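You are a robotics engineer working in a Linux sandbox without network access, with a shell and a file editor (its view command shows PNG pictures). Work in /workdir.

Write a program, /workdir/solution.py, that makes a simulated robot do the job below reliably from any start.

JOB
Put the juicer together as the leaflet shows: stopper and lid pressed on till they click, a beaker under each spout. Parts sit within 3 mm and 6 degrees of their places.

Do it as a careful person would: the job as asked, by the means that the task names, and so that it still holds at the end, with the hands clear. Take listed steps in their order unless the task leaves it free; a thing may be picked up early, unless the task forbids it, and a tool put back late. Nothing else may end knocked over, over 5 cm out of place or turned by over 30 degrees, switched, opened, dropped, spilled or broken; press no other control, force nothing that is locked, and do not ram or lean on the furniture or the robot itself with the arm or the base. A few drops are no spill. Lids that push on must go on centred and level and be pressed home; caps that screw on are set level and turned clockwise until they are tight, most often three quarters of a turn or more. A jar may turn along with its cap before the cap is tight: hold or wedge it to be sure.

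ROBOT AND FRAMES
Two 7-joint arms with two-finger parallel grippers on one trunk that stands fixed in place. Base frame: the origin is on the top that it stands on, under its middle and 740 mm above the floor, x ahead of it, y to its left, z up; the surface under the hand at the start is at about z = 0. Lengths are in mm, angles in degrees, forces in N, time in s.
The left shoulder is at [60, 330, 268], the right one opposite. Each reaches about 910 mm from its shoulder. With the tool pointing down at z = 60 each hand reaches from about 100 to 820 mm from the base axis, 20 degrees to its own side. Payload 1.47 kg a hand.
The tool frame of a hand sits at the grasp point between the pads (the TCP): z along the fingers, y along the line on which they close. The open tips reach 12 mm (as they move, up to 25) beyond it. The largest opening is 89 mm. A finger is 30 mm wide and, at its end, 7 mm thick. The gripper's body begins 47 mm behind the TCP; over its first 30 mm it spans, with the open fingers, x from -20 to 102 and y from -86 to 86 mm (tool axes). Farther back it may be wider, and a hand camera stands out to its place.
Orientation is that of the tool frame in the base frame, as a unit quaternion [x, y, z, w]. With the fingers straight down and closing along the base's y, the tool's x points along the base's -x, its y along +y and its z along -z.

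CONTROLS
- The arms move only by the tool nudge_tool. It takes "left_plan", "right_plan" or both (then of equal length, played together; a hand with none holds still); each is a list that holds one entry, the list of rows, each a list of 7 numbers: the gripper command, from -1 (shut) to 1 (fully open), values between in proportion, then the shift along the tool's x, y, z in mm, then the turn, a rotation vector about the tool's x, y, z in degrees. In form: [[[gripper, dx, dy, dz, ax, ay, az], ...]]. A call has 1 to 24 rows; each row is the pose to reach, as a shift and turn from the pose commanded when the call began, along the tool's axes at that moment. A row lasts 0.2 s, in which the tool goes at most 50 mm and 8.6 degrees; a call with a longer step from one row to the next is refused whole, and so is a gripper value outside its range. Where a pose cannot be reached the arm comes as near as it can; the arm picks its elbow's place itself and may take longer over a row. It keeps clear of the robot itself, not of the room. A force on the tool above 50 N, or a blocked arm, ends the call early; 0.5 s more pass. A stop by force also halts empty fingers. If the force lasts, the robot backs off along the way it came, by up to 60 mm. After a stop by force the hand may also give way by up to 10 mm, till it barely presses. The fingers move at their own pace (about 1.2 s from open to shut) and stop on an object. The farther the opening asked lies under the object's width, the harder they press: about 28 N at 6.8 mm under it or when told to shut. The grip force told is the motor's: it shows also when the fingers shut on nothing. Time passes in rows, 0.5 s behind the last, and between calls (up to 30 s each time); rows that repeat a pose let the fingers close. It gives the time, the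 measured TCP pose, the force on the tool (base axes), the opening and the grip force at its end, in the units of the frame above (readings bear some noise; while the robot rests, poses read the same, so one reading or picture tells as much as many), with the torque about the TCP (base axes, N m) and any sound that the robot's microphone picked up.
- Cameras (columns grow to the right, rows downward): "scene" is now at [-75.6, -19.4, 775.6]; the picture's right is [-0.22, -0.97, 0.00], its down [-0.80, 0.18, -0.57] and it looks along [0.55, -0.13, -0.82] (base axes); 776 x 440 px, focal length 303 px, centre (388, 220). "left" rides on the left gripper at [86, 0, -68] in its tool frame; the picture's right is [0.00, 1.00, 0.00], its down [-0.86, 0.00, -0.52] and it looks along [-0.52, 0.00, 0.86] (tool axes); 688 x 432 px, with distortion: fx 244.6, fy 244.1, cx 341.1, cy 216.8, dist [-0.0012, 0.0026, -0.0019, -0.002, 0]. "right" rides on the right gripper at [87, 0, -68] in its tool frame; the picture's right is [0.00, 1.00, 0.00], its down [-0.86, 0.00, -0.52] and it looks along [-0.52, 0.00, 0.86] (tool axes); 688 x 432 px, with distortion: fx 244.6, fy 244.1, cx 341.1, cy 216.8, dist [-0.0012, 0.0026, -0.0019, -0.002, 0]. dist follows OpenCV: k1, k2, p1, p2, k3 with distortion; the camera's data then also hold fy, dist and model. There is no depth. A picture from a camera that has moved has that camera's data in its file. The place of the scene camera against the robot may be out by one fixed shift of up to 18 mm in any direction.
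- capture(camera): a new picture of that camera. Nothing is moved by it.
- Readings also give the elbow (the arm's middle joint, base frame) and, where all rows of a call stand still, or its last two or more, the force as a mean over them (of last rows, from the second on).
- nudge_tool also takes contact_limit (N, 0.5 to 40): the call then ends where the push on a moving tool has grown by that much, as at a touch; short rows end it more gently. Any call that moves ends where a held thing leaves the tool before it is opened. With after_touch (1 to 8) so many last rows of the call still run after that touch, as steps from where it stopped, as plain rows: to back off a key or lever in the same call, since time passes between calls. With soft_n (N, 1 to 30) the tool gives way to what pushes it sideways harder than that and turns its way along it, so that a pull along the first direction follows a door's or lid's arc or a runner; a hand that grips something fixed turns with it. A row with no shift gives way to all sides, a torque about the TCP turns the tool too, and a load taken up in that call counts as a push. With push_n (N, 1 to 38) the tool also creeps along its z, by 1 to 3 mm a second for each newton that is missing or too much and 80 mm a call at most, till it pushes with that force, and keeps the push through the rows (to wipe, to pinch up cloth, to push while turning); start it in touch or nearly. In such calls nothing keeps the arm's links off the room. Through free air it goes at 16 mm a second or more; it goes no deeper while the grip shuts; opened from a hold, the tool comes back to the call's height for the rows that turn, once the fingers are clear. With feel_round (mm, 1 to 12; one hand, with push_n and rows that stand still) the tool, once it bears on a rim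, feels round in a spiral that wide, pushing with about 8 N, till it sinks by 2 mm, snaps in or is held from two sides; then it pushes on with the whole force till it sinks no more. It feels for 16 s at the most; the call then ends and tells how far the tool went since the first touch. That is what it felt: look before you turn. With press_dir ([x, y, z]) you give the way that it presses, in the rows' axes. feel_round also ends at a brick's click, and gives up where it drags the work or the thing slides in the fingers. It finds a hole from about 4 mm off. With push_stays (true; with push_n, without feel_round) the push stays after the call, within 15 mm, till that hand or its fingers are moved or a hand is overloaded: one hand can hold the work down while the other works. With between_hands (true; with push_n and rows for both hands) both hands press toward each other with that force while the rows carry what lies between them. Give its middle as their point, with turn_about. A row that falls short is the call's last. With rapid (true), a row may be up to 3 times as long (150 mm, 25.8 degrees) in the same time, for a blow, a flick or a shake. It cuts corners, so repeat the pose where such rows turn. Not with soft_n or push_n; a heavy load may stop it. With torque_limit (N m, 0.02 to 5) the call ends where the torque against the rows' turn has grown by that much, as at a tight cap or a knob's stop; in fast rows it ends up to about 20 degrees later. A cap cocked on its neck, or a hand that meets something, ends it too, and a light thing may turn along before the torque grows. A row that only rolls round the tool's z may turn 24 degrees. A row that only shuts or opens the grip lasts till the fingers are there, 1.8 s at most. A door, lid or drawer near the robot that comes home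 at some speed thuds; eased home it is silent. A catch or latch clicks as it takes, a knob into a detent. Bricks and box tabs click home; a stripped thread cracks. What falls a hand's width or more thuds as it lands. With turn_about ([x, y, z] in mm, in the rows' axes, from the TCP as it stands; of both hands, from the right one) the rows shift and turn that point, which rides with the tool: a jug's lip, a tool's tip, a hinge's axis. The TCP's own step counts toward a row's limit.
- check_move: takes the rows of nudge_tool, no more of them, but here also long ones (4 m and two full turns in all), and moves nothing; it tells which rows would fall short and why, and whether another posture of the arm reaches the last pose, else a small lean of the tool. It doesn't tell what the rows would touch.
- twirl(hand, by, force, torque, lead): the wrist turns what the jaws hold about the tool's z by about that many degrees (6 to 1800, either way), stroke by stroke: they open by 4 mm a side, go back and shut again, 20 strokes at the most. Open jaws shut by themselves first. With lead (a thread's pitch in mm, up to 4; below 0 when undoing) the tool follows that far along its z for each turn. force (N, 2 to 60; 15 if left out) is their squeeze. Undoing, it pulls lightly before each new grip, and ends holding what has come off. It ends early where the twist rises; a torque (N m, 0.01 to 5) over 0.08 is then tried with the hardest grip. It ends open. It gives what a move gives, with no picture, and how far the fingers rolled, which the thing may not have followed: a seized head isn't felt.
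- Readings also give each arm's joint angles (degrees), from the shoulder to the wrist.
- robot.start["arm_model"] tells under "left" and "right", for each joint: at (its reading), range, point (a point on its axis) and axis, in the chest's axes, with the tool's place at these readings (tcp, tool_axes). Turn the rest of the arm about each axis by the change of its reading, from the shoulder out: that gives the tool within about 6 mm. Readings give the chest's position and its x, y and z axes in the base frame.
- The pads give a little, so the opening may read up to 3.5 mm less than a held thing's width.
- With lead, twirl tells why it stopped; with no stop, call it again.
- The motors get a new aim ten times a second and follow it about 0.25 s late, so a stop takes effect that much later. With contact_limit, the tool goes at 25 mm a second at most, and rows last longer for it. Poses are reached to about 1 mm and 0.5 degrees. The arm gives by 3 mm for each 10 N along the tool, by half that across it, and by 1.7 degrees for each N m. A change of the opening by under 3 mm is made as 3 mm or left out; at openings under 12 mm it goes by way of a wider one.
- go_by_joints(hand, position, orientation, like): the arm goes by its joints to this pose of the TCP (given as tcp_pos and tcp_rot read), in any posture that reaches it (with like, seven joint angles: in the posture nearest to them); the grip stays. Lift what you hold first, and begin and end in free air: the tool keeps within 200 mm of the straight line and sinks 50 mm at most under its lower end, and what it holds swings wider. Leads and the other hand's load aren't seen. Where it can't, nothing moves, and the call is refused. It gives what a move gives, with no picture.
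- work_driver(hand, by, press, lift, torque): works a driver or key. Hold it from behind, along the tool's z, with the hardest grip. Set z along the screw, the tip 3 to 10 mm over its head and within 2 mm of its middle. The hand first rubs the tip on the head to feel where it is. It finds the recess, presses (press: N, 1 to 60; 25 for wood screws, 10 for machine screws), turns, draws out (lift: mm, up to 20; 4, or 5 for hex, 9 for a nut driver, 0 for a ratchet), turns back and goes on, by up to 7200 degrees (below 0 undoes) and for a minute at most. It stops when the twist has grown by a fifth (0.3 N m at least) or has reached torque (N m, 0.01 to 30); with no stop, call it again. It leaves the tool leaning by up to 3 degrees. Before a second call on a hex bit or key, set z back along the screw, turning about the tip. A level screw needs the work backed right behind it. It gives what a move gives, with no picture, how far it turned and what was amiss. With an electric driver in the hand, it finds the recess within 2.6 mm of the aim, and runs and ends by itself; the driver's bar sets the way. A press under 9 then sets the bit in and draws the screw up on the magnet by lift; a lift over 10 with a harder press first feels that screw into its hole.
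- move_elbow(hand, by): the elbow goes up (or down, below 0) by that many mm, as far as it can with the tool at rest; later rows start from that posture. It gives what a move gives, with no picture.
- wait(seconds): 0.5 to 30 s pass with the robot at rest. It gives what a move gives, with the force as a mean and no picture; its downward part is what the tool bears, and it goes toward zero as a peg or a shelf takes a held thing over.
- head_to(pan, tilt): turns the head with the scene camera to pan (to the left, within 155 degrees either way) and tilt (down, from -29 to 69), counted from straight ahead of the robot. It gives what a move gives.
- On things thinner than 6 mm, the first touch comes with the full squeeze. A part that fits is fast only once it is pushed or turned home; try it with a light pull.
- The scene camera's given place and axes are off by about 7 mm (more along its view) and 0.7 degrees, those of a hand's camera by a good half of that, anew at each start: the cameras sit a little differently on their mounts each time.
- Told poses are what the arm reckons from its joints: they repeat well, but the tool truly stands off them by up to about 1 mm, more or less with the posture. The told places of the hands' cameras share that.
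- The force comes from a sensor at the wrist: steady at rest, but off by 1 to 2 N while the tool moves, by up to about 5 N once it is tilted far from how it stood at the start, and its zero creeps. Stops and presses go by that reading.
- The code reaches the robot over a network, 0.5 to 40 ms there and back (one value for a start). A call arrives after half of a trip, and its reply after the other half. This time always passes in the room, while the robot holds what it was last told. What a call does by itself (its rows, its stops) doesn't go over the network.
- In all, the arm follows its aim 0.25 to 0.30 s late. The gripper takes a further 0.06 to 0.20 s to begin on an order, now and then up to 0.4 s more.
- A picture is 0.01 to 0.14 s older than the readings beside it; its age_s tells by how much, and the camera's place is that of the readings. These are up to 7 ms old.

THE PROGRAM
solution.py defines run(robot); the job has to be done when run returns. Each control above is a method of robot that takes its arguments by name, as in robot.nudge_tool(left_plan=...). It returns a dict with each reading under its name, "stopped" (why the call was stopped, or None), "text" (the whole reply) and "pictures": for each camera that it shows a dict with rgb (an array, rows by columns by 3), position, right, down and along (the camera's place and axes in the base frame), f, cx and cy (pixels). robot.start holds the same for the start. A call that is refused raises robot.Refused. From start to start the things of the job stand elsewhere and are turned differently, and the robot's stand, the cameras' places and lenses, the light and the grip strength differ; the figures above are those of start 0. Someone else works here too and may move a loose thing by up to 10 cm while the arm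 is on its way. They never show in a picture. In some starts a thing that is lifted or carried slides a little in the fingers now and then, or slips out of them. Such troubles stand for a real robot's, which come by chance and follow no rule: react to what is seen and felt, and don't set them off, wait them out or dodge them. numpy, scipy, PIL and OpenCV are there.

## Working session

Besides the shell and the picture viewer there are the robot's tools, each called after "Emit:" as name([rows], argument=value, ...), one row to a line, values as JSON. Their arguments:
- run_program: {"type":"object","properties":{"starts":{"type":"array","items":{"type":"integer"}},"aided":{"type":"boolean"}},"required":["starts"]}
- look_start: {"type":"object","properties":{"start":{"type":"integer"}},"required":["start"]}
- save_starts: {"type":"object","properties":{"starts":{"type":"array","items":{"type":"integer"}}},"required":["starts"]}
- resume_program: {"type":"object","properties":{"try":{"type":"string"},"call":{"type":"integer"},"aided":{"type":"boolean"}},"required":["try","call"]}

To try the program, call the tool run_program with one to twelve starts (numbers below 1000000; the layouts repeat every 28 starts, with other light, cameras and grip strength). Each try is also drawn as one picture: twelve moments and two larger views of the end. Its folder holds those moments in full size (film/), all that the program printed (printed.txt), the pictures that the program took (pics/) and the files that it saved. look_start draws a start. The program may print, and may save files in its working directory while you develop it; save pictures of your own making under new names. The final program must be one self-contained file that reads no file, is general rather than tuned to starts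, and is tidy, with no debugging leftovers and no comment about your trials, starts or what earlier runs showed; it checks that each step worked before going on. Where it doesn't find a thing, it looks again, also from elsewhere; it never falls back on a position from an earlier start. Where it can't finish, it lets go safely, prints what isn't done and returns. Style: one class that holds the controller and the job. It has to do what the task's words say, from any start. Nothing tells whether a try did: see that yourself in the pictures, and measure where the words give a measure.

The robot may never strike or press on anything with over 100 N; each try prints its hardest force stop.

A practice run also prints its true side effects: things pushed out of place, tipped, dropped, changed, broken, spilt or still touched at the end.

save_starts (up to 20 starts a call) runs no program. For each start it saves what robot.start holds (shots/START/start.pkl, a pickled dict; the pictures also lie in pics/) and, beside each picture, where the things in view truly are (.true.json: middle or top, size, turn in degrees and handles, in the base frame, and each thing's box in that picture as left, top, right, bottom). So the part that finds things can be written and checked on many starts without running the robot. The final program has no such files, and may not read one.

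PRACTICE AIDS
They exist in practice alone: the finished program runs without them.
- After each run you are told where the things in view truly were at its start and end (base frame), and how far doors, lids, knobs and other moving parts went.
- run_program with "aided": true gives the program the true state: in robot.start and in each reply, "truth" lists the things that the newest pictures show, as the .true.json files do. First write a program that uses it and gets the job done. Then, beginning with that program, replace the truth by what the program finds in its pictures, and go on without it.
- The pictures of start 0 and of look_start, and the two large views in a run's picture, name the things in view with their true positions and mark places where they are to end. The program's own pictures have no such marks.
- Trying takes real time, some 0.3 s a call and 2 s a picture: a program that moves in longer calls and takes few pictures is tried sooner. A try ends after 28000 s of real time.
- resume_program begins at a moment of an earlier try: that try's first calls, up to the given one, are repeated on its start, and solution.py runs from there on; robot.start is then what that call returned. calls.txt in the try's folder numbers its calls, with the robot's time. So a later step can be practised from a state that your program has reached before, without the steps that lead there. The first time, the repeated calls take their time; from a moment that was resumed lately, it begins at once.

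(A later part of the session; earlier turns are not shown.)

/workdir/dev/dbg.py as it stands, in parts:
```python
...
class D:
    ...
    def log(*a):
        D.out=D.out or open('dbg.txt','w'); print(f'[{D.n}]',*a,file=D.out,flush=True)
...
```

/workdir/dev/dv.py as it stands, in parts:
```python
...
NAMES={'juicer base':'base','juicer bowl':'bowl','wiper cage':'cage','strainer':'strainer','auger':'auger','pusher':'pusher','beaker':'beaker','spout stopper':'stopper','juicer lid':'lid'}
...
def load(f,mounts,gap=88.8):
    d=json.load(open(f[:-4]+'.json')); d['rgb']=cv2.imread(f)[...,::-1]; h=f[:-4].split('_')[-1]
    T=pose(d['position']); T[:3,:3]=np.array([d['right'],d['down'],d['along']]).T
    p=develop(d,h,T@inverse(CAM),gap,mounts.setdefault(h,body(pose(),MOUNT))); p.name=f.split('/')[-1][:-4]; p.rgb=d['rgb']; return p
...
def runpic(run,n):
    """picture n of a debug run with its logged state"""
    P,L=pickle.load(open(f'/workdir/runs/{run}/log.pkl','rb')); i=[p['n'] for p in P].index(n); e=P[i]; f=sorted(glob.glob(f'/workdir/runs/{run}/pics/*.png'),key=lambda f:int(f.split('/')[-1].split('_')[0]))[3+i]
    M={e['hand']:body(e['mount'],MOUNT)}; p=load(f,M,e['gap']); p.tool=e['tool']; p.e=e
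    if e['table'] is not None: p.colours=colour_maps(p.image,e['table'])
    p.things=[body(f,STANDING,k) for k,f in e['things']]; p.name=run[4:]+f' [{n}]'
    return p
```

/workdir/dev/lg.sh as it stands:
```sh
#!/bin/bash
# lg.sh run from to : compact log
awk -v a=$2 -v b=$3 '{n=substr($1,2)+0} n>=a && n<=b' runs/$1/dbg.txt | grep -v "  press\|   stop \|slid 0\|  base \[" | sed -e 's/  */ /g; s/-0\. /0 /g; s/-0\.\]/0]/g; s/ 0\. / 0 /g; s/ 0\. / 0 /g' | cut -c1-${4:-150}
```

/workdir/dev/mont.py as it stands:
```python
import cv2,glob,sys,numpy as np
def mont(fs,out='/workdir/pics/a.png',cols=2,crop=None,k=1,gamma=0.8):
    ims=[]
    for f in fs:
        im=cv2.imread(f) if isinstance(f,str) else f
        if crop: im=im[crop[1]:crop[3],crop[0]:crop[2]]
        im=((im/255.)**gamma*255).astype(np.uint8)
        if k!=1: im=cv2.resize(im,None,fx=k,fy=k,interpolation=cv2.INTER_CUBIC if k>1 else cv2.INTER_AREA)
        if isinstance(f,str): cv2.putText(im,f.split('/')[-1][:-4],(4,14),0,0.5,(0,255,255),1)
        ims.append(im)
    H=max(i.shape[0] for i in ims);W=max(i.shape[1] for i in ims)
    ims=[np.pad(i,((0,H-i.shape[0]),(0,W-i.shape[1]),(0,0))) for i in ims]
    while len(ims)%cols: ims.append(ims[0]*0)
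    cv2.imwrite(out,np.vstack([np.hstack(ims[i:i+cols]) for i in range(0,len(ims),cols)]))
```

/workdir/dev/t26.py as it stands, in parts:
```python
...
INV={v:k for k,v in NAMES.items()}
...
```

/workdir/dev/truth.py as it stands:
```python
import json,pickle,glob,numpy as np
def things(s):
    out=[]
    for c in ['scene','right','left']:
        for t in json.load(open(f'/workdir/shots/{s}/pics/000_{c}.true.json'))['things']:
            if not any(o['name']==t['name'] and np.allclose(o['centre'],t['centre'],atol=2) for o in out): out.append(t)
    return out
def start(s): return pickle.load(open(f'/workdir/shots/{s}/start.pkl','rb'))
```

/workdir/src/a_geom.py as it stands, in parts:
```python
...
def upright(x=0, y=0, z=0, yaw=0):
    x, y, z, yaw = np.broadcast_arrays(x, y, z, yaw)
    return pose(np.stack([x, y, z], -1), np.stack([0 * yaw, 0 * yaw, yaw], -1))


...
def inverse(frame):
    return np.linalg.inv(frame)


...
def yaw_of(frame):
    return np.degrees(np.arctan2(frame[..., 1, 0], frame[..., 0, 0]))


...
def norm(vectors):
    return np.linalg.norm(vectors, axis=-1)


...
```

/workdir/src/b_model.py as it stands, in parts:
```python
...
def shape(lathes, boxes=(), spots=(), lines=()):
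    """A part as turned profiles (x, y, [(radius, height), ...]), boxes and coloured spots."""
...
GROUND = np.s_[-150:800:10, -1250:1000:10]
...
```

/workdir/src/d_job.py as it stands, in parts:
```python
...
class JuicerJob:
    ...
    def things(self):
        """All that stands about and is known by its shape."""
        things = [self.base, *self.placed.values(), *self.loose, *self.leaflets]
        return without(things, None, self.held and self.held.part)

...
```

View /workdir/runs/018_start63/film.png

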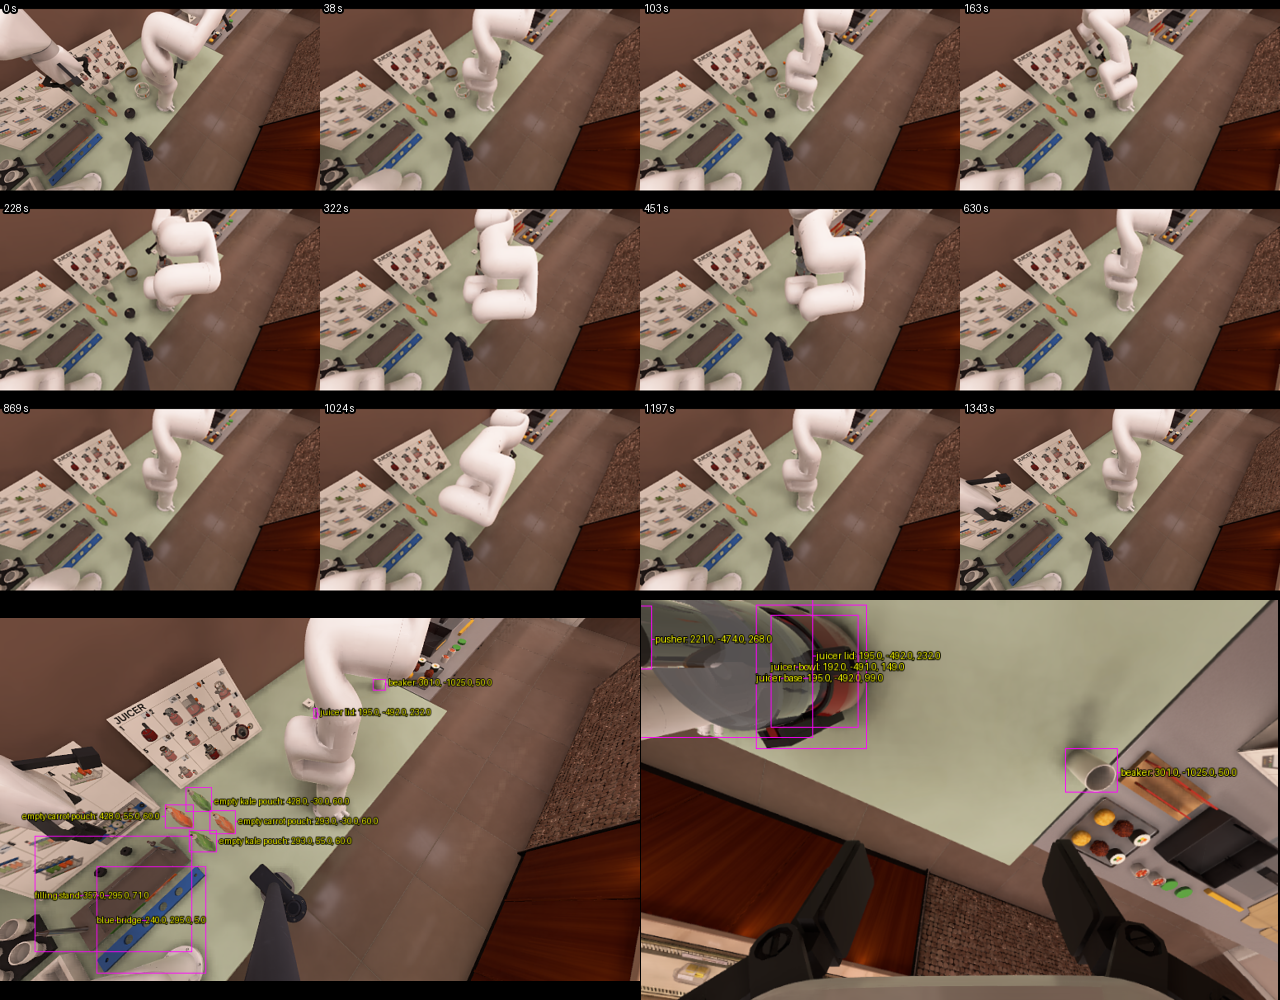

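```bash
cd /workdir; dev/lg.sh 018_start63 255 327 200 ; echo; dev/lg.sh 018_start89 335 440 180 | cut -c1-170
```

```text
[255] track base+ r [255] fit 0.75 w 1068 [ 0.2 -0.1 0 0 0 0 ]
[255] track pusher r [255] fit 0.81 w 266 [ 0.1 -0.4 -0.4 1.4 0 0 ]
[255] sits pusher 1 [-0.2 0.5 -0.4] tilt 1.4 turn 165.0
[255] == done pusher clock 454.8 real 1451 cpu 106
[255] plan beaker taking [0. 2.3] setting [215.8 306.3]
[255] push starts [(15, 219), (16, 210), (17, 3), (18, 211), (19, 213), (19, 1), (20, 5), (22, 1)]
[255] -> right 4.3 lean -30 False
[259] track beaker r [259] fit 0.83 w 600 [-0.2 0.7 0 0 0 0 ]
[262] track beaker r [262] fit 0.81 w 525 [ 0.7 0.3 0 0 0 0 ]
[267] held beaker gap 55.0 first 0.60 [-0.5 -0.1 0.7 -0.1 0.1 0 ]
[271] held beaker gap 55.0 steady 0.83 [ 0.4 0 0.6 -0.2 -0.2 0 ]
[271] carry beaker 2.3 turn 165 [19.3 11.4 45. ] [19.3 11.4 45. ]
[275] held beaker gap 55.0 steady 0.71 [-0.5 0.5 -0.3 0.6 0.7 0 ]
[279] set beaker short [0 -0.1 1.4] [-0.6, -0.5, 0.5]
[290] track base+ r [287] fit 0.73 w 1953 [-0.1 1.5 0 0 0 0 ]
[290] track beaker r [287] fit 0.88 w 431 [-0.1 -0.2 0 0 0 0 ]
[290] track base+ r [290] fit 0.75 w 608 [ 0.8 1.3 0 0 0 0 ]
[290] track beaker r [290] fit 0.83 w 329 [-0.4 -0.7 0 0 0 0 ]
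[290] sits beaker 2 [ 11.4 -71.8 0 ] tilt 0.0 turn 39.5
[290] push right 8.7 [-51.8 -51. ]
[295] track base+ r [295] fit 0.71 w 852 [-1.2 -1.1 0 0 0 0 ]
[296] track beaker r [296] fit 0.65 w 381 [-1.2 0.3 0 0 0 0 ]
[300] LANDED right [ 2.3 1.6 0.3 0.2 -0.1 0.1] [ 19.5 -20.2 -3. 171.8 -20.1 66.2 -13.2] None
[309] track base+ r [307] fit 0.79 w 2108 [ 0.4 -0.5 0 0 0 0 ]
[309] track beaker r [307] fit 0.62 w 302 [-2.2 -4.4 0 0 0 0 ]
[309] track base+ r [309] fit 0.72 w 2017 [ 0.5 -0.5 0 0 0 0 ]
[309] track beaker r [309] fit 0.54 w 276 [ 0.2 -0.2 0 0 0 0 ]
[309] sits beaker 2 [-2.8 -3.7 0 ] tilt 0.0 turn 0.0
[309] push right 9.0 [-4.7 0.1]
[314] track base+ r [314] fit 0.55 w 1022 [-1.4 2.4 0 0 0 0 ]
[315] track beaker r [315] fit 0.44 w 239 [-0.5 0.5 0 0 0 0 ]
[327] track base+ r [325] fit 0.79 w 2100 [ 1. -2. 0 0 0 0]
[327] track beaker r [325] fit 0.63 w 297 [-2.2 -0.7 0 0 0 0 ]
[327] track base+ r [327] fit 0.71 w 2014 [ 0.4 -0.4 0 0 0 0 ]
[327] track beaker r [327] fit 0.48 w 287 [ 0.2 0.1 0 0 0 0 ]
[327] sits beaker 2 [-3.2 1.5 0 ] tilt 0.0 turn 0.0
[327] push right 105.1 [-0.6 3.5]
[327] plan beaker taking [212.7 311.1] setting [215.9 306.3]
[327] push starts [(15, 219), (16, 210), (17, 211), (18, 3), (18, 214), (20, 1), (20, 5), (22, 1)]
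[327] -> right 216.7 lean -60 False
[327] TROUBLE no hand can bring the beaker to its place

[337] track beaker l [337] fit 0.81 w 580 [-0.2 -0.4 0 0 0 0 ]
[342] held beaker gap 55.1 first 0.51 [-0.1 0.1 -0.1 0 0.2 0 ]
[346] held beaker gap 55.1 steady 0.84 [0 0 0.1 0.1 0 0 ]
[346] carry beaker 0.0 turn 120 [ 0 0 44.] [ 0 0 44.]
[350] held beaker gap 55.1 steady 0.39 [-0.1 0.5 -0.6 0.1 -0.2 0 ]
[350] held beaker gap 55.1 SLID 0.84 [ 3.6 0.2 -13.8 0.7 -3.2 2.1]
[352] held beaker gap 55.1 steady 0.84 [ 0.1 -0.1 -0.2 -0.1 0 0 ]
[356] set beaker short [ 0.1 -0.4 -0.1] [0.0, 0.4, 0.5]
[367] track base+ l [364] fit 0.69 w 1973 [-1.4 -0.2 0 0 0 0 ]
[367] track beaker l [364] fit 0.87 w 418 [0 -0.9 0 0 0 0 ]
[367] track base+ l [367] fit 0.67 w 1929 [ 0.1 -0.3 0 0 0 0 ]
[367] track beaker l [367] fit 0.79 w 333 [-0.1 -0.7 0 0 0 0 ]
[367] sits beaker 2 [ 7.9 -70.5 0 ] tilt 0.0 turn -9.4
[367] push right 13.1 [-49.4 -50.9]
[374] track base+ r [374] fit 0.60 w 788 [ 0.6 2.5 0 0 0 0 ]
[375] track beaker r [375] fit 0.71 w 348 [-0.4 2.5 0 0 0 0 ]
[382] route right 33.7 [(26, 47), (64, 60), (16, 31)]
[387] feeling [135.7 117.1 262.8] 10.6
[388] feeling [135.7 119.2 287.1] 10.6
[389] feeling [135.5 119.5 311.5] 10.6
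[390] feeling [135.3 118.2 335.9] 10.6
[391] feeling [135. 115.2 360.2] 10.6
[395] track base+ r [387] fit 0.54 w 2133 [-0.3 -2.8 0 0 0 0 ]
[395] track beaker r [387] fit 0.65 w 433 [-0.1 -0.4 0 0 0 0 ]
[395] track base+ r [395] fit 0.68 w 2045 [ 0.6 1.3 0 0 0 0 ]
[395] track beaker r [395] fit 0.60 w 309 [0. 1.2 0 0 0 0 ]
[395] sits beaker 2 [-0.1 2.3 0 ] tilt 0.0 turn -0.0
[395] push right 100.8 [1.7 1.5]
[395] plan beaker taking [208.3 217.9] setting [211. 213.5]
[395] push starts [(14, 209), (16, 9), (21, 1)]
[395] -> right 216.3 lean -30 False
[395] TROUBLE no hand can bring the beaker to its place
[397] feeling [134.9 118. 338. ] 10.3
[398] feeling [135.1 119.5 308.5] 10.3
[399] feeling [135. 118.6 279.1] 10.3
[400] feeling [134.4 115.3 250. ] 10.3
[402] feeling [135. 117.3 267.2] 10.0
[403] feeling [135. 119.1 290.5] 10.0
[404] feeling [134.9 119.3 313.8] 10.0
[405] feeling [134.7 118. 337.2] 10.0
[406] feeling [134.6 115.2 360.3] 10.0
[413] LANDED right [-1. 0 0 0.1 0 0.2] [ 15.9 -0.5 -35.7 87.3 -0.2 93.1 -50. ] [-20. -0.3 0 87.1 0 93.1 -50.1]
[418] recognise beaker 0.62@[170.8 150.7 50. ]t0 0.09@[ 14.2 275.3 50. ]t0 0.10@[ 16.2 256.1 50. ]t0 0.13@[ 76.5 306.9 50. ]t0 0.12@[ 29.2 404. 27.1]t88 0.35@[178.1 130.5
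[424] track base+ l [421] fit 0.60 w 2034 [-1.1 -0.7 0 0 0 0 ]
[424] track beaker l [421] fit 0.66 w 413 [ 0.3 -0.7 0 0 0 0 ]
[424] track base+ l [424] fit 0.66 w 1687 [ 0.1 -0.5 0 0 0 0 ]
[424] track beaker l [424] fit 0.50 w 333 [ 0 0.3 0 0 0 0 ]
[424] sits beaker 2 [-0.2 2.5 0 ] tilt 0.0 turn -129.4
[424] push right 103.8 [1.8 1.7]
[424] plan beaker taking [212.4 214.4] setting [211. 213.9]
[424] push starts [(17, 209), (20, 9), (24, 1)]
[424] -> left 215.9 lean -30 False
[424] TROUBLE no hand can bring the beaker to its place
[432] recognise beaker 0.61@[171.3 150.2 50. ]t0 0.10@[ 56.8 249.9 50. ]t0 0.10@[ 31.5 383.3 50. ]t0 0.14@[ 39.7 331.5 50. ]t0 0.25@[190.1 150.2 27.1]t88 0.23@[-15.8 376.
[432] push left 104.9 [1.8 1.9]
[432] plan beaker taking [212.4 214.4] setting [211. 213.9]
[432] push starts [(17, 209), (20, 9), (24, 1)]
[432] -> left 215.8 lean -30 False
[432] TROUBLE no hand can bring the beaker to its place
[440] recognise beaker 0.61@[171.3 150. 50. ]t0 0.12@[ 57.3 249.4 50. ]t0 0.08@[ 73.7 258. 50. ]t0 0.11@[ 32. 379.4 50. ]t0 0.24@[194.8 147.8 27.1]t88 0.23@[-14.5 372.1 2
[440] push left 104.6 [1.8 2.1]
[440] plan beaker taking [212.6 214.4] setting [211. 213.9]
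[440] push starts [(17, 209), (20, 9), (24, 1)]
[440] -> left 215.7 lean -30 False
[440] TROUBLE no hand can bring the beaker to its place
```

```bash
cd /workdir; cat dev/t13.py; cat dev/t8.py; cat dev/t23.py; cat dev/t26.py
```

```text
from t8 import *
def rooms(j,hand,tools,shell,things):
    """per tool pose: dict of rooms"""
    arm=j.arms[hand]; q,m=solve(arm,tools); st=strain(arm,q,m); P=carry(tools,shell); S=link_spheres(arm,q)[:,5:]; Rr=LINK_RADII[5:]
    R={'reach':np.where(st<UNFIT,50,-50)}
    for tag,p,r in (('h',P,0),('a',S,Rr)):
        R[tag+'.clut']=(j.clutter_distance(p)-r).min(1)+8
        for t in things: R[tag+'.'+t.kind+str(int(t.pose[1,3]))]=(distance(p,t.kind,t.pose,150)-r).min(1)-(1 if tag=='h' else 6)
        o=j.arms[OTHER[hand]]
        for n,v in (('tab',p[...,2]-2),('wall',j.wall-4-p[...,0]),('sh',norm(p-arm.points[1])-106),('post',distance(p,'post',pose(),200)-6),('col',distance(p,'column',arm.foot,200)-18),('ocol',distance(p,'column',o.foot,200)-50),('oarm',np.min([norm(p-c)-x-50 for c,x in zip(o.waiting,LINK_RADII)],0))):
            R[tag+'.'+n]=(v-r).min(1)
    return R
def why(j,tools,shell,things,label=lambda i:i,top=2):
    for hand in HANDS:
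        R=rooms(j,hand,tools,shell,things); M=np.array(list(R.values())); w=M.min(0)
        for i in np.argsort(-w)[:top]: print('    ',hand,label(i),{k:round(float(v[i])) for k,v in R.items() if v[i]<15})
def upto(L,n):
    j=fake(L)
    for st in STEPS[:n]:
        part=j.begin(st); part.pose=seat(j.goal); j.loose=without(j.loose,part); j.placed[st]=part
    return j,j.begin(STEPS[n])
def why_grasp(j,part,frame,opening):
    o=grasps(part); g=GRIPS[part.kind]; print('  ',part.kind,frame[:3,3])
    why(j,frame@o.tools,hand_points(opening,tip_reach(g.width)),without(j.things(),part),lambda i:(o.leans[i],int(yaw_of(frame@o.pinches[i]))))
def why_push(j,part):
    t=seat(j.goal)[:3,3]; T=pushes('beaker',seat(j.goal),HEADINGS,45)[2]; print('   push to',t)
    why(j,T,hand_points(28),without(j.things(),part),lambda i:(HEADINGS[i//12],PUSH_LEANS[i%12]),3)
if __name__=='__main__':
    j,p=upto(25,8); why_grasp(j,p,p.pose,74); print([(t['name'],t['centre']) for t in TR.things(25) if t['centre'][1]>380])
    j,p=upto(8,8); why_push(j,p); why_grasp(j,p,seat(j.goal),68)
    j,p=upto(0,7); why_push(j,p); why_grasp(j,p,seat(j.goal),68)
    for L in (22,25):
        j,p=upto(L,1); why_grasp(j,p,p.pose,40); j.placed={}; why_grasp(j,p,p.pose,40)
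from dv import *
import dv
np.set_printoptions(precision=0,legacy='1.25')
V='-v' in sys.argv
class D:
    log=staticmethod(lambda *a: V and print('      ',*a))
dv.D=D
class R: pass
def fake(L):
    r=R(); r.start=TR.start(L); j=JuicerJob(r); T=true_things(L)
    j.base=[t for t in T if t.kind=='base'][0]; j.loose=without(T,j.base)
    G=np.moveaxis(np.mgrid[GROUND],0,-1); H=np.zeros(G.shape[:2])
    for t in TR.things(L):
        if t['name']=='stopper holder': j.loose.append(body(upright(*t['centre'][:2],0,t['yaw']),STANDING,'holder'))
        elif t['name']=='leaflet': j.leaflets.append(body(upright(*t['centre'][:2],0,t['yaw']+90)@upright(-96.5)@LEANING,STANDING,'leaflet'))
        elif t['name'] not in NAMES:
            l=(np.dstack([G,0*H])-[*t['centre'][:2],0])@upright(yaw=t['yaw'])[:3,:3]
            m=(abs(l[...,0])<t['size'][0]/2+8)&(abs(l[...,1])<t['size'][1]/2+8); H[m]=np.maximum(H[m],np.clip((l[m][:,1]/t['size'][1]+0.5),0,1)*t['size'][2]+10 if t['name']=='leaflet' else t['foot_top_z'][1]+10)
    H[footprints(j.things()+j.fixtures,20)]=0; j.heights=H; j.wall=745; j.room=clutter_room(H)
    real=[f for f in sorted(glob.glob('/workdir/runs/*/map1.pkl')) if int(f.split('start')[1].split('/')[0])%28==L]
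    if real: j.heights,j.wall=pickle.load(open(real[-1],'rb'))[:2]; j.heights[footprints(j.leaflets,20)]=0; j.room=clutter_room(j.heights)
    j.real=bool(real); return j
if __name__=='__main__':
  for L in [int(a) for a in sys.argv[1:] if a!='-v']:
    j=fake(L); out=[]; t0=time.time()
    j.begin(STEPS[0])
    for p in j.holders():
        q=j.plan_shove(p)
        if q: out.append(f'SHOVE{q.hand[0]}{q.cost:.0f}{(q.end-p.pose)[:2,3]}'); p.pose=q.end
    out.append(f'T{j.beaker_trouble(j.base.pose):.0f}'); q=j.plan_shift()
    if q: out.append(f'SHIFT{q.hand[0]}{q.cost:.0f}{(q.end-j.base.pose)[:2,3]}'); j.base.pose=q.end
    for p in without(j.loose,j.part,*j.holders()):
        if apart(p,j.base)<450 and j.built_in(p):
            stop=j.free_spots(p,MIDDLE)[0]; g,goal=j.plan(p,stop); out.append(f'EARLY {p.kind}{g.cost:.0f}{seat(goal)[:2,3]}'); p.pose=seat(goal)
    for st in STEPS:
        part=j.begin(st); o=st[0][:4]+':'
        for n in range(3):
            try:
                if part.kind=='beaker' and norm(part.pose[:2,3]-seat(j.goal)[:2,3])<120:
                    p=j.plan_push(part,part.pose[:3,3])
                    if p.cost<UNFIT: o+=f'PUSH{p.hand[0]}{p.cost:.0f}'; j.hand=p.hand; break
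                g,goal=j.plan(part,j.goal); o+=f'{g.hand[0]}{g.cost:.0f}/{grasps(part).leans[g.index]}'; j.hand=g.hand
                if goal.final: break
                o+='>'; part.pose=seat(goal)
            except RuntimeError as e: o+='XXXXX'; break
        out.append(o); part.pose=seat(j.goal); j.loose=without(j.loose,part); j.placed[st]=part
    print(L,'R'*j.real,*out,f'{time.time()-t0:.0f}s',flush=True)
from t13 import *
def plan_view(j,c,span=300,size=500):
    g=np.mgrid[c[0]+span:c[0]-span:size*1j,c[1]+span:c[1]-span:size*1j]; im=np.full((size,size,3),255,np.uint8)
    for z,col in ((5,(200,200,200)),(100,(120,120,120)),(140,(60,60,200))):
        P=np.dstack([g[0],g[1],0*g[0]+z]); im[j.clutter_distance(P)<=0]=(150,220,150) if z==5 else (60,160,60)
        for t in j.things()+j.fixtures: im[distance(P,t.kind,t.pose)<=0]=col
    for b in beaker_places(j.base.pose): cv2.circle(im,(int((c[1]+span-b[1,3])/2/span*size),int((c[0]+span-b[0,3])/2/span*size)),int(28.6/2/span*size),(255,0,0),2)
    return im
if __name__=='__main__':
  ims=[]
  for L,n in ((0,7),(8,8),(7,7)):
    j,p=upto(L,n); ims.append(plan_view(j,j.base.pose[:2,3]))
  mont(ims,cols=3,gamma=1)
from dv import *
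np.set_printoptions(precision=1,suppress=True,linewidth=200,legacy='1.25')
INV={v:k for k,v in NAMES.items()}
CEN={'base':(0,5.4,99),'bowl':(1,8,31),'lid':(0,5.5,57.6),'cage':(0,0,35.5),'strainer':(0,0,42.6),'auger':(0,0,49),'pusher':(0,0,38.7),'beaker':(0,0,50),'stopper':(0,0,12.8)}
def err(e,k,f):
    c=carry(f,np.array([CEN[k]]))[0]; ts=[t for t in e['truth'] or [] if t['name']==INV[k]]
    if not ts: return None
    t=min(ts,key=lambda t:norm(t['centre']-c))
    return c-t['centre'], (round(float(wrap(yaw_of(f)-t['yaw'])),1) if PERIOD.get(k)==360 else None), round(float(tilt_of(f)),1), t.get('tilt')
if __name__=='__main__':
  run=sys.argv[1]; P,L=pickle.load(open(f'/workdir/runs/{run}/log.pkl','rb'))
  for e in P:
    if int(sys.argv[2])<=e['n']<=int(sys.argv[3]) and e.get('fits'):
        last={}
        for k,f,tag,fit in e['fits']:
            if tag!='slid' and k in CEN: last[k]=(f,tag,fit)
        print(e['n'],*[f'| {k} {tag} {fit:.2f} {err(e,k,f)}'.replace('array','') for k,(f,tag,fit) in last.items()])
```

```bash
cd /workdir/dev; export OMP_NUM_THREADS=1; python3 t26.py 018_start63 280 330; python3 t26.py 018_start89 360 440; cat > t30.py <<'E'
from t26 import *
# true beaker offset in the base's frame along a run
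for run in sys.argv[1:]:
    P,L=pickle.load(open(f'/workdir/runs/{run}/log.pkl','rb')); base=None; last=None
    for e in P:
        for t in e['truth'] or []:
            if t['name']==INV['base']: base=upright(*t['centre'][:2],0,t['yaw'])@upright(0,-5.4)
        for t in e['truth'] or []:
            if t['name']==INV['beaker'] and base is not None and t['centre'][2]<60:
                l=(inverse(base)@upright(*t['centre'][:2]))[:2,3]; l=np.array([abs(l[0])-112.7,l[1]]); s=np.sign((inverse(base)@upright(*t['centre'][:2]))[0,3])
                if norm(l)<12:
                    last=last or {}
                    if s not in last or norm(last[s]-l)>1.2: print(run,e['n'],s,'out,side',l); last[s]=l
E
python3 t30.py 018_start{56,59,60,62,63,78,83,85,89,94}
```

```text
287 | base track 0.73 (([ 0.1, -1.3, -0. ]), -0.5, 0.0, 0) | beaker track 0.88 (([ 0.8, -0.8,  0. ]), None, 0.0, 0)
290 | base track 0.75 (([-1.4, -1.4, -0. ]), -0.5, 0.0, 0) | beaker track 0.83 (([ 1.4, -0.2,  0. ]), None, 0.0, 0)
295 | base track 0.71 (([ 0.2, -1.8, -0. ]), -0.5, 0.0, 0)
296 | beaker track 0.65 (([ 1.4, -1.2, -0. ]), None, 0.0, 0)
307 | base track 0.79 (([ 0.3, -1.2, -0. ]), -0.5, 0.0, 0) | beaker track 0.62 (([ 1. , -0.2,  0. ]), None, 0.0, 0)
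309 | base track 0.72 (([ 0.5, -0.5, -0. ]), -0.5, 0.0, 0) | beaker track 0.54 (([1.1, 0.1, 0. ]), None, 0.0, 0)
314 | base track 0.55 (([-0.6, -3. ,  0. ]), -0.5, 0.0, 0)
315 | beaker track 0.44 (([ 1. , -0.3,  0. ]), None, 0.0, 0)
325 | base track 0.79 (([ 0.4, -1.1,  0. ]), -0.5, 0.0, 0) | beaker track 0.63 (([ 1.2, -0.5,  0. ]), None, 0.0, 0)
327 | base track 0.71 (([ 0.5, -0.5,  0. ]), -0.5, 0.0, 0) | beaker track 0.48 (([ 1. , -0.4,  0. ]), None, 0.0, 0)
364 | base track 0.69 (([ 0.1, -0.7, -0. ]), -0.6, 0.0, 0) | beaker track 0.87 (([-0.1, -0.4,  0. ]), None, 0.0, 0)
367 | base track 0.67 (([ 0.2, -0.5, -0. ]), -0.6, 0.0, 0) | beaker track 0.79 (([ 0.5, -0.1,  0. ]), None, 0.0, 0)
374 | base track 0.60 (([-2.1, -1.6, -0. ]), -0.6, 0.0, 0)
375 | beaker track 0.71 (([-1.7, -1.7, -0. ]), None, 0.0, 0)
387 | base track 0.54 (([ 0.2,  0. , -0. ]), -0.6, 0.0, 0) | beaker track 0.65 (([-0.1,  1.2,  0. ]), None, 0.0, 0)
395 | base track 0.68 (([-1.1, -0.4, -0. ]), -0.6, 0.0, 0) | beaker track 0.60 (([-1. ,  0.4,  0. ]), None, 0.0, 0)
421 | base track 0.60 (([ 0.1, -0.8, -0. ]), -0.5, 0.0, 0) | beaker track 0.66 (([0.1, 0. , 0. ]), None, 0.0, 0)
424 | base track 0.66 (([ 0.5, -0.4, -0. ]), -0.6, 0.0, 0) | beaker track 0.50 (([0.1, 0.3, 0. ]), None, 0.0, 0)
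018_start56 405 1.0 out,side [-1.1  1.7]
018_start56 442 -1.0 out,side [-0.1 -0.7]
018_start59 335 1.0 out,side [0.7 0.1]
018_start59 393 -1.0 out,side [-2.   0.5]
018_start60 610 1.0 out,side [0.2 1.5]
018_start60 645 -1.0 out,side [-1.5  0.3]
018_start60 661 -1.0 out,side [-2.4 -0.8]
018_start60 679 -1.0 out,side [-0.5  0.3]
018_start60 699 1.0 out,side [ 0.1 -1.5]
018_start62 320 1.0 out,side [-2.7  0.5]
018_start62 354 1.0 out,side [0.1 0.7]
018_start62 417 -1.0 out,side [-1.1  1. ]
018_start63 307 1.0 out,side [-3.1 -3.7]
018_start63 325 1.0 out,side [-3.2  1.3]
018_start78 310 1.0 out,side [-0.3  1.3]
018_start78 347 -1.0 out,side [-1.7  1.6]
018_start83 347 1.0 out,side [-0.9 -0.5]
018_start83 411 -1.0 out,side [-0.4  2.3]
018_start83 435 1.0 out,side [-1.6  3.6]
018_start83 455 1.0 out,side [-1.9 -0.4]
018_start85 291 1.0 out,side [1.8 1.5]
018_start85 310 1.0 out,side [-1.7  2.4]
018_start85 352 -1.0 out,side [-1.4 -0.1]
018_start89 387 1.0 out,side [-0.9  1.7]
018_start89 492 -1.0 out,side [1.3 1.8]
018_start94 433 1.0 out,side [-0.6 -1. ]
018_start94 475 -1.0 out,side [-0.7 -0.7]
```

```bash
cd /workdir/dev; export OMP_NUM_THREADS=1; cat dv.py; python3 - <<'E'
from dv import *
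np.set_printoptions(precision=1,suppress=True,linewidth=200,legacy='1.25')
P,L=pickle.load(open('/workdir/runs/018_start63/log.pkl','rb'))
for e in P:
    if e['n']<=30 or 395<e['n']<415: print(e['n'],e['hand'],e['tool'][:3,3],round(float(yaw_of(e['tool']))))
print(P[40]['truth'][0])
E
```

```text
import sys,json,glob,os,time,pickle
sys.path.insert(0,'/workdir/dev')
for _f in sorted(glob.glob('/workdir/src/[a-e]_*.py')): exec(compile(open(_f).read(),_f,'exec'),globals())
from mont import mont
import truth as TR
np.set_printoptions(precision=2,suppress=True,linewidth=160)
NAMES={'juicer base':'base','juicer bowl':'bowl','wiper cage':'cage','strainer':'strainer','auger':'auger','pusher':'pusher','beaker':'beaker','spout stopper':'stopper','juicer lid':'lid'}
OFF={'base':(0,5.4),'bowl':(1,8),'lid':(0,5.5)}
def true_things(L):
    out=[]
    for t in (TR.things(L) if isinstance(L,int) else L):
        k=NAMES.get(t['name'])
        if k: out.append(body(upright(t['centre'][0],t['centre'][1],t['foot_top_z'][0],t['yaw'])@upright(*(-np.array(OFF.get(k,(0,0))))),STANDING,k))
    return out
CAM=np.eye(4); CAM[:3,:3]=Rotation.from_matrix(np.array([[0,1,0],[-0.857,0,-0.515],[-0.515,0,0.857]]).T).as_matrix(); CAM[:3,3]=[86.5,0,-68]; CAM=CAM@pose([0.04,-0.25,0.67],[-0.15,0,0])
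def load(f,mounts,gap=88.8):
    d=json.load(open(f[:-4]+'.json')); d['rgb']=cv2.imread(f)[...,::-1]; h=f[:-4].split('_')[-1]
    T=pose(d['position']); T[:3,:3]=np.array([d['right'],d['down'],d['along']]).T
    p=develop(d,h,T@inverse(CAM),gap,mounts.setdefault(h,body(pose(),MOUNT))); p.name=f.split('/')[-1][:-4]; p.rgb=d['rgb']; return p
def colourise(ps):
    for h in {p.hand for p in ps}:
        t=table_colour([p for p in ps if p.hand==h])
        for p in ps:
            if p.hand==h: p.colours=colour_maps(p.image,t); p.table=t
def overlay(p,ts,others=(),size=450,pad=10,full=False,draw=True,gamma=0.7):
    uv=np.vstack([trace(p,t.pose,*edges_in_sight(p,t,list(ts)+list(others)))[0] for t in ts])
    if full or len(uv)<3: lo=np.zeros(2,int); hi=np.array(p.image.shape[1::-1])
    else: lo=np.maximum(uv.min(0)-pad,0).astype(int); hi=np.minimum(uv.max(0)+pad,p.image.shape[1::-1]).astype(int)
    k=size/max(hi-lo)
    im=cv2.resize(p.rgb[lo[1]:hi[1],lo[0]:hi[0],::-1],None,fx=k,fy=k,interpolation=cv2.INTER_CUBIC)
    im=((im/255.)**gamma*255).astype(np.uint8)
    if draw:
        for q in uv: cv2.circle(im,tuple((((q-lo+0.5)*k-0.5)*16).astype(int)),14,(255,255,0),-1,cv2.LINE_AA,4)
    cv2.putText(im,p.name,(2,12),0,0.45,(0,255,255),1)
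    return im
def runpic(run,n):
    """picture n of a debug run with its logged state"""
    P,L=pickle.load(open(f'/workdir/runs/{run}/log.pkl','rb')); i=[p['n'] for p in P].index(n); e=P[i]; f=sorted(glob.glob(f'/workdir/runs/{run}/pics/*.png'),key=lambda f:int(f.split('/')[-1].split('_')[0]))[3+i]
    M={e['hand']:body(e['mount'],MOUNT)}; p=load(f,M,e['gap']); p.tool=e['tool']; p.e=e
    if e['table'] is not None: p.colours=colour_maps(p.image,e['table'])
    p.things=[body(f,STANDING,k) for k,f in e['things']]; p.name=run[4:]+f' [{n}]'
    return p
5 right [449.4 -88.8 399.5] -90
7 right [ 450.6 -378.4  399.6] -90
9 right [ 449.5 -690.2  399.7] -90
11 right [ 329.8 -719.9  400. ] 90
13 right [ 329.9 -399.4  399.9] 90
15 right [329.2 -59.6 400.1] 90
20 left [449.7  89.5 400.5] 90
22 left [450.1 379.3 399.6] 90
24 left [450.1 690.4 400.1] 90
26 left [329.9 719.6 399.6] -90
28 left [329.8 399.4 399.7] -90
30 left [329.9  59.7 399.8] -90
396 right [ 250.2 -179.5  400.1] 90
402 left [369.6 209.  399.6] 90
405 left [369.5 500.2 399.5] 90
409 left [249.7 519.9 399.6] -90
412 left [249.9 179.7 400.1] -90
{'name': 'juicer base', 'centre': [195.0, -492.0, 99.0], 'size': [148.0, 166.0, 198.0], 'yaw': 126.0, 'tilt': 0, 'foot_top_z': [0.0, 198.0]}
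```

```bash
cd /workdir/dev; export OMP_NUM_THREADS=1; python3 - <<'E'
from dv import *
ims=[]
for n in (22,24,405,409):
    p=runpic('018_start63',n); ims.append(cv2.putText(p.rgb[...,::-1].copy(),p.name,(2,12),0,0.45,(0,255,255),1))
mont(ims,cols=2,gamma=0.8)
E
```

```text
(no output)
```

View /workdir/pics/a.png

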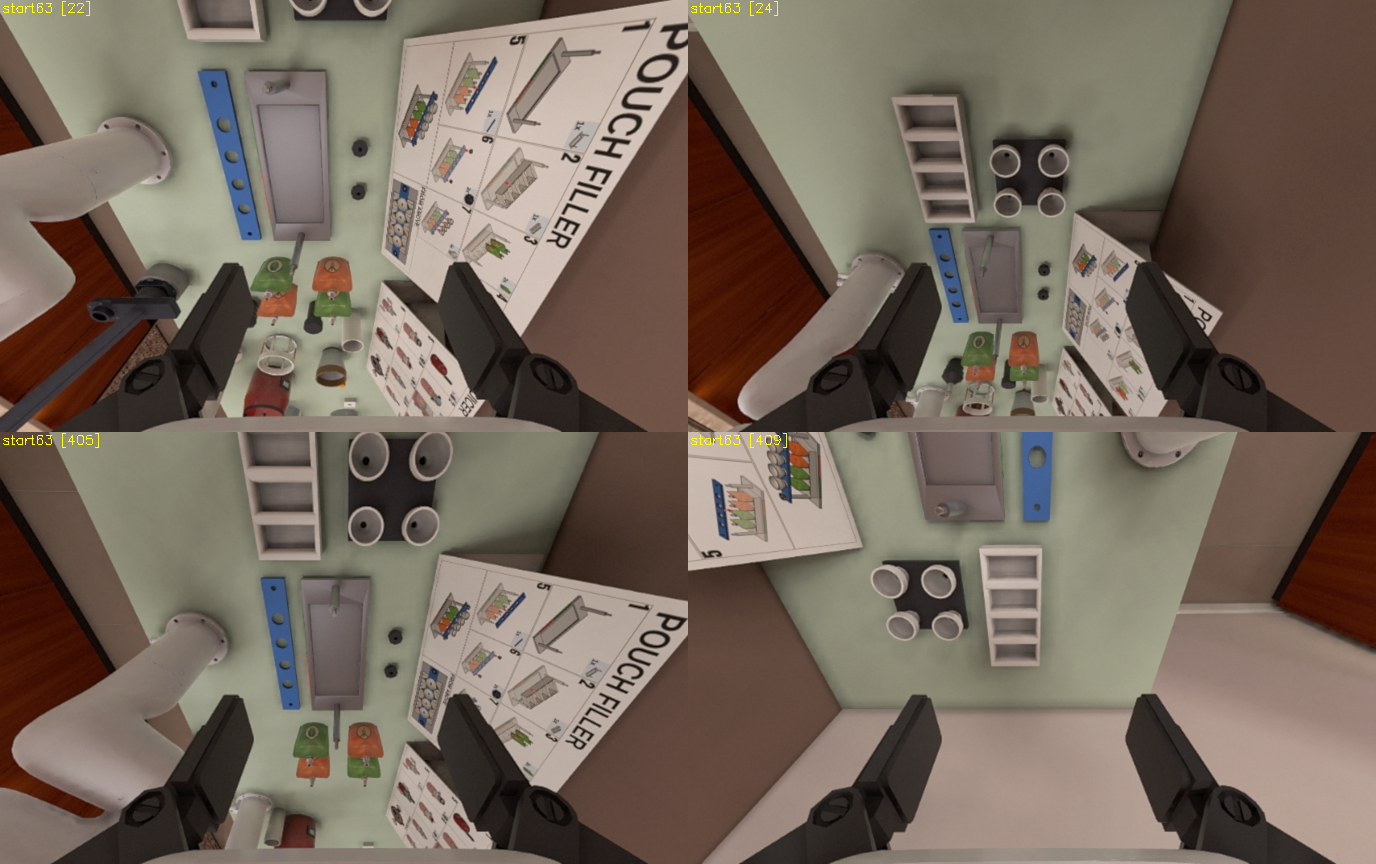

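```bash
cd /workdir/dev; export OMP_NUM_THREADS=1; python3 - <<'E'
from dv import *
np.set_printoptions(precision=0,suppress=True,linewidth=200,legacy='1.25')
seen=set()
for f in sorted(glob.glob('/workdir/runs/*/map1.pkl'))[::-1]:
    s=int(f.split('start')[1].split('/')[0]); 
    if s in seen: continue
    seen.add(s)
    H,wall,T,_=pickle.load(open(f,'rb')); ys=np.mgrid[GROUND[1]]; xs=np.mgrid[GROUND[0]]
    if H.shape[1]!=len(ys): continue
    b=(H==0).sum(0)>=10; bx=(H==0).sum(1)>=10
    print(f.split('/')[3],s%28,'y',ys[b].min(),ys[b].max(),'x',xs[bx].min(),xs[bx].max(),wall, 'parts y',min(p[1,3] for k,p in T if k!='leaflet').round(),max(p[1,3] for k,p in T if k!='leaflet').round())
for L in range(28):
    T=TR.things(L); print(L,'all things y',min(t['centre'][1] for t in T),max(t['centre'][1] for t in T),'job',min(t['centre'][1] for t in T if t['name'] in NAMES),max(t['centre'][1] for t in T if t['name'] in NAMES), 'top',max(t['foot_top_z'][1] for t in T if t['name']!='leaflet'))
E
```

```text
018_start96 12 y -990 990 x -50 790 745 parts y -460.0 383.0
018_start94 10 y -990 990 x -40 790 745 parts y -341.0 488.0
018_start89 5 y -1030 990 x -40 790 745 parts y -316.0 412.0
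018_start85 1 y -800 990 x -40 790 745 parts y -612.0 179.0
018_start83 27 y -790 990 x -40 790 745 parts y -636.0 165.0
018_start78 22 y -890 990 x -40 790 745 parts y -610.0 93.0
018_start64 8 y -1000 990 x -40 790 745 parts y -393.0 469.0
018_start63 7 y -1090 890 x -40 790 745 parts y -1026.0 -104.0
018_start62 6 y -990 990 x -50 790 745 parts y -245.0 456.0
018_start60 4 y -790 990 x -40 790 745 parts y -687.0 184.0
018_start59 3 y -750 990 x -90 750 695 parts y -638.0 190.0
018_start56 0 y -690 990 x -50 790 745 parts y -569.0 292.0
016_start81 25 y -550 990 x -40 790 745 parts y -447.0 440.0
016_start80 24 y -790 990 x -40 790 745 parts y -617.0 175.0
016_start76 20 y -700 990 x -40 790 745 parts y -505.0 282.0
016_start69 13 y -750 990 x -90 740 695 parts y -615.0 217.0
015_start50 22 y -890 990 x -50 740 745 parts y -610.0 92.0
015_start28 0 y -690 990 x -40 740 745 parts y -569.0 293.0
0 all things y -569.0 455.0 job -569.0 293.0 top 198.0
1 all things y -611.0 270.0 job -611.0 180.0 top 198.0
2 all things y -706.0 355.0 job -706.0 134.0 top 198.0
3 all things y -638.0 320.0 job -638.0 191.0 top 198.0
4 all things y -688.0 355.0 job -688.0 184.0 top 198.0
5 all things y -318.0 605.0 job -318.0 412.0 top 198.0
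6 all things y -245.0 655.0 job -245.0 456.0 top 198.0
7 all things y -1025.0 250.0 job -1025.0 -104.0 top 198.0
8 all things y -393.0 655.0 job -393.0 468.0 top 198.0
9 all things y -590.0 370.0 job -590.0 293.0 top 198.0
10 all things y -342.0 655.0 job -342.0 487.0 top 198.0
11 all things y -466.0 605.0 job -466.0 442.0 top 198.0
12 all things y -459.0 555.0 job -459.0 384.0 top 198.0
13 all things y -614.0 405.0 job -614.0 218.0 top 198.0
14 all things y -796.0 255.0 job -796.0 87.0 top 198.0
15 all things y -593.0 370.0 job -593.0 300.0 top 198.0
16 all things y -712.0 355.0 job -712.0 148.0 top 198.0
17 all things y -992.0 255.0 job -800.0 76.0 top 198.0
18 all things y -459.0 555.0 job -459.0 351.0 top 198.0
19 all things y -634.0 370.0 job -634.0 284.0 top 198.0
20 all things y -510.0 455.0 job -510.0 282.0 top 198.0
21 all things y -561.0 355.0 job -561.0 183.0 top 198.0
22 all things y -609.0 255.0 job -609.0 93.0 top 198.0
23 all things y -608.0 455.0 job -608.0 280.0 top 198.0
24 all things y -617.0 355.0 job -617.0 175.0 top 198.0
25 all things y -446.0 605.0 job -446.0 441.0 top 198.0
26 all things y -384.0 655.0 job -384.0 463.0 top 198.0
27 all things y -636.0 355.0 job -636.0 166.0 top 198.0
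```

```bash
cd /workdir/dev; export OMP_NUM_THREADS=1; ls ../shots | tr '\n' ' '; python3 - <<'E'
from dv import *
ims=[]
for r in '018_start56 018_start59 018_start60 018_start62 018_start63 018_start78 018_start83 018_start85 018_start89 018_start94 016_start81 016_start76'.split():
    P,L=pickle.load(open(f'/workdir/runs/{r}/log.pkl','rb')); n=[e['n'] for e in P if e['hand']=='right'][3]
    p=runpic(r,n); im=cv2.resize(p.rgb[...,::-1],None,fx=0.5,fy=0.5,interpolation=cv2.INTER_AREA); ims.append(cv2.putText(im,p.name,(2,12),0,0.45,(0,255,255),1))
mont(ims,cols=4,gamma=0.8)
E
```

```text
0 1 10 11 12 13 14 15 16 17 18 19 2 20 21 22 23 24 25 26 27 3 4 5 6 7 8 9 
```

View /workdir/pics/a.png

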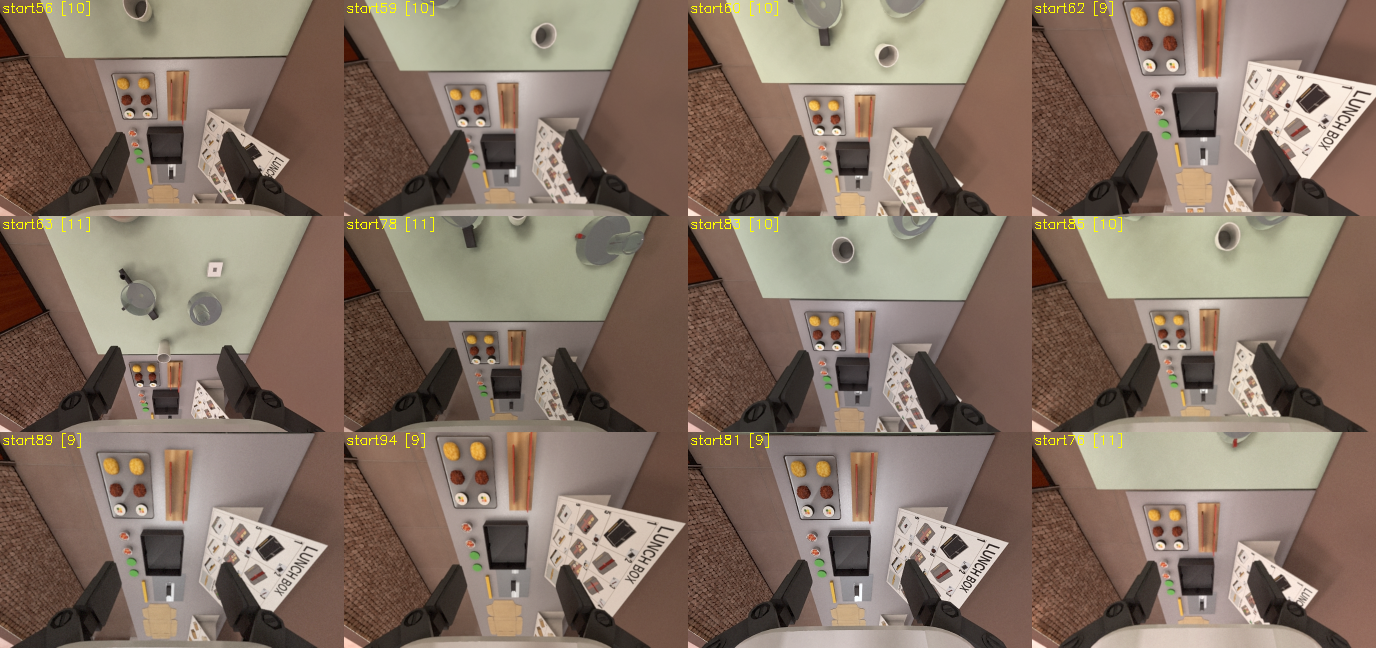

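```bash
cd /workdir; dev/lg.sh 018_start60 375 610 190 | grep -v "^\[[0-9]*\] feeling\|track" | head -70; cat runs/018_start60/printed.txt | sort | uniq -c | sort -rn | head -12 | cut -c1-250
```

```text
[377] heard snap
[378] STOPPED nudge_tool stopped in row 2 (right hand): the held thing left the tool; the commanded pose is now the measured one [ 336.8 -324. 249.3]
[379] == done lid clock 648.6 real 1772 cpu 125
[379] plan pusher taking [0. 3.] setting [9.2 1.9]
[379] -> left 5.0 lean -30 True
[396] held pusher gap 49.6 first 0.74 [ 0.7 0.3 0.2 0.2 0 0 ]
[400] held pusher gap 49.6 steady 0.83 [0.1 0.2 0.5 0.2 0.1 0 ]
[400] carry pusher 1.3 turn 75 [ 0 0 44.] [ 0 0 44.]
[404] held pusher gap 49.2 steady 0.64 [-0.2 -0.3 0.1 -0.2 0.3 0 ]
[404] held pusher gap 49.2 SLID 0.82 [-3.8 -0.1 -0.4 0.8 -1.3 1.5]
[406] held pusher gap 49.2 steady 0.79 [0 -0.1 0.4 -0.3 0 0 ]
[410] set pusher short [-0.5 -0.7 6.6] [-1.0, -1.6, 1.2]
[414] held pusher gap 49.2 steady 0.77 [ 0 -0.1 0.4 -0.1 -0.3 0 ]
[414] carry pusher 1.6 turn 75 [0 0 44.] [0 0 44.]
[418] held pusher gap 49.2 steady 0.81 [-0.2 0 0.6 0 -0.2 0 ]
[422] set pusher short [-0.8 -1.3 7. ] [-1.2, -3.1, 1.4]
[426] held pusher gap 49.2 steady 0.72 [ 0.7 0.1 0.8 0 -0.7 0 ]
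[426] carry pusher 1.7 turn 75 [0 0 44.] [0 0 44.]
[430] held pusher gap 49.2 steady 0.76 [ 0.2 0.1 -0.8 -0.1 0.3 0 ]
[435] set pusher short [-1.2 -1.1 6.8] [-2.4, -2.8, 0.7]
[440] held pusher gap 49.2 steady 0.74 [ 0 0 -0.6 0 0.1 0 ]
[440] carry pusher 1.7 turn 75 [0 0 44.] [0 0 44.]
[444] held pusher gap 49.2 steady 0.43 [ 0.2 0.4 -0.2 0.6 -0.1 0 ]
[444] held pusher gap 49.2 SLID 0.82 [-2. 0.1 -0.7 2.1 -6.3 1.3]
[446] held pusher gap 49.2 steady 0.81 [ 0 0.1 -0.5 0 -0.1 0 ]
[449] set pusher short [ 0.6 -0.4 55.6] [0.1, -1.1, 1.1]
[452] held pusher gap 49.2 steady 0.79 [ 0 -0.1 0.2 -0.1 -0.4 0 ]
[452] carry pusher 3.2 turn 75 [0 0 44.] [0 0 44.]
[456] held pusher gap 49.2 steady 0.82 [-0.3 -0.1 0.5 -0.2 -0.1 0 ]
[461] set pusher short [ 0.6 -1.9 6.2] [-0.5, -3.0, 0.5]
[466] held pusher gap 49.2 steady 0.74 [ 0.1 -0.3 0.1 -0.4 -0.1 0 ]
[466] carry pusher 2.9 turn 75 [0 0 44.] [0 0 44.]
[469] held pusher gap 49.2 steady 0.73 [ 0.2 0 -0.7 0.2 -0.1 0 ]
[474] set pusher short [0.3 0.1 5.4] [-0.6, -0.7, 1.0]
[479] sits pusher 1 [ 0.6 0.9 -0.6] tilt 0.7 turn 75.0
[479] == done pusher clock 784.0 real 1991 cpu 131
[479] plan beaker taking [ 2. 309.1] setting [215.7 249.4]
[479] push starts [(15, 217), (16, 14), (16, 218), (17, 19), (18, 2), (18, 217), (19, 6), (19, 6)]
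[479] -> right 5.5 lean -30 False
[479] route left inf None
[479] TROUBLE the left hand has no free way there
[479] route left inf None
[479] route left inf None
[479] route left inf None
[479] route left inf None
[479] route left inf None
[479] route left inf None
[479] route left inf None
[479] route left inf None
[479] route left inf None
[479] route left inf None
[479] recognise beaker
[479] route left inf None
[479] route left inf None
[479] route left inf None
[479] route left inf None
[479] route left inf None
[479] route left inf None
[494] recognise holder
[494] survey wall 745 {'right': array([-0.4, -0.2, 7.6, 0 , -0.3, -0.3]), 'left': array([ 1.2, -0.6, 3.4, 0.4, 0.1, 0.5])}
[494] beaker 0.76@[474.7 103.2 50. ]t0 -0.0 next [0.08, 0.1, 0.07, 0.14, 0.13, 0.33, 0.12, 0.14]
[494] leaflet [541.4 114. ] 2.0
[494] leaflet [545.5 595. ] 0.0
[494] plan beaker taking [2. 1.] setting [220.7 306.9]
[494] push starts [(52, 218), (53, 222), (54, 37), (56, 10)]
[494] -> right 12.7 lean -30 False
[512] held beaker gap 55.5 first 0.66 [ 0.9 0 0 -0.2 0.1 0 ]
[516] held beaker gap 55.5 steady 0.92 [-0.3 0.1 -0.1 0 0 0 ]
[516] carry beaker 8.4 turn 225 [ 0 0 44.] [ 0 0 44.]
[520] held beaker gap 54.8 steady -0.00 [ 0.4 -0.3 0 -0.4 -0.4 0 ]
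     16 A view is left out: the left hand has no free way there
      2 A view is left out: the right arm did not get there: stopped (right hand): the arm was blocked (upper arm on something outside); the commanded pose is now the measured one
      1 lid: the lid does not go into its place
      1 beaker: the left hand has no free way there
      1 beaker: no hand can bring the beaker to its place
      1 auger: the right arm did not get there: stopped (right hand): the held thing left the tool; the commanded pose is now the measured one
      1 The juicer is put together.
```

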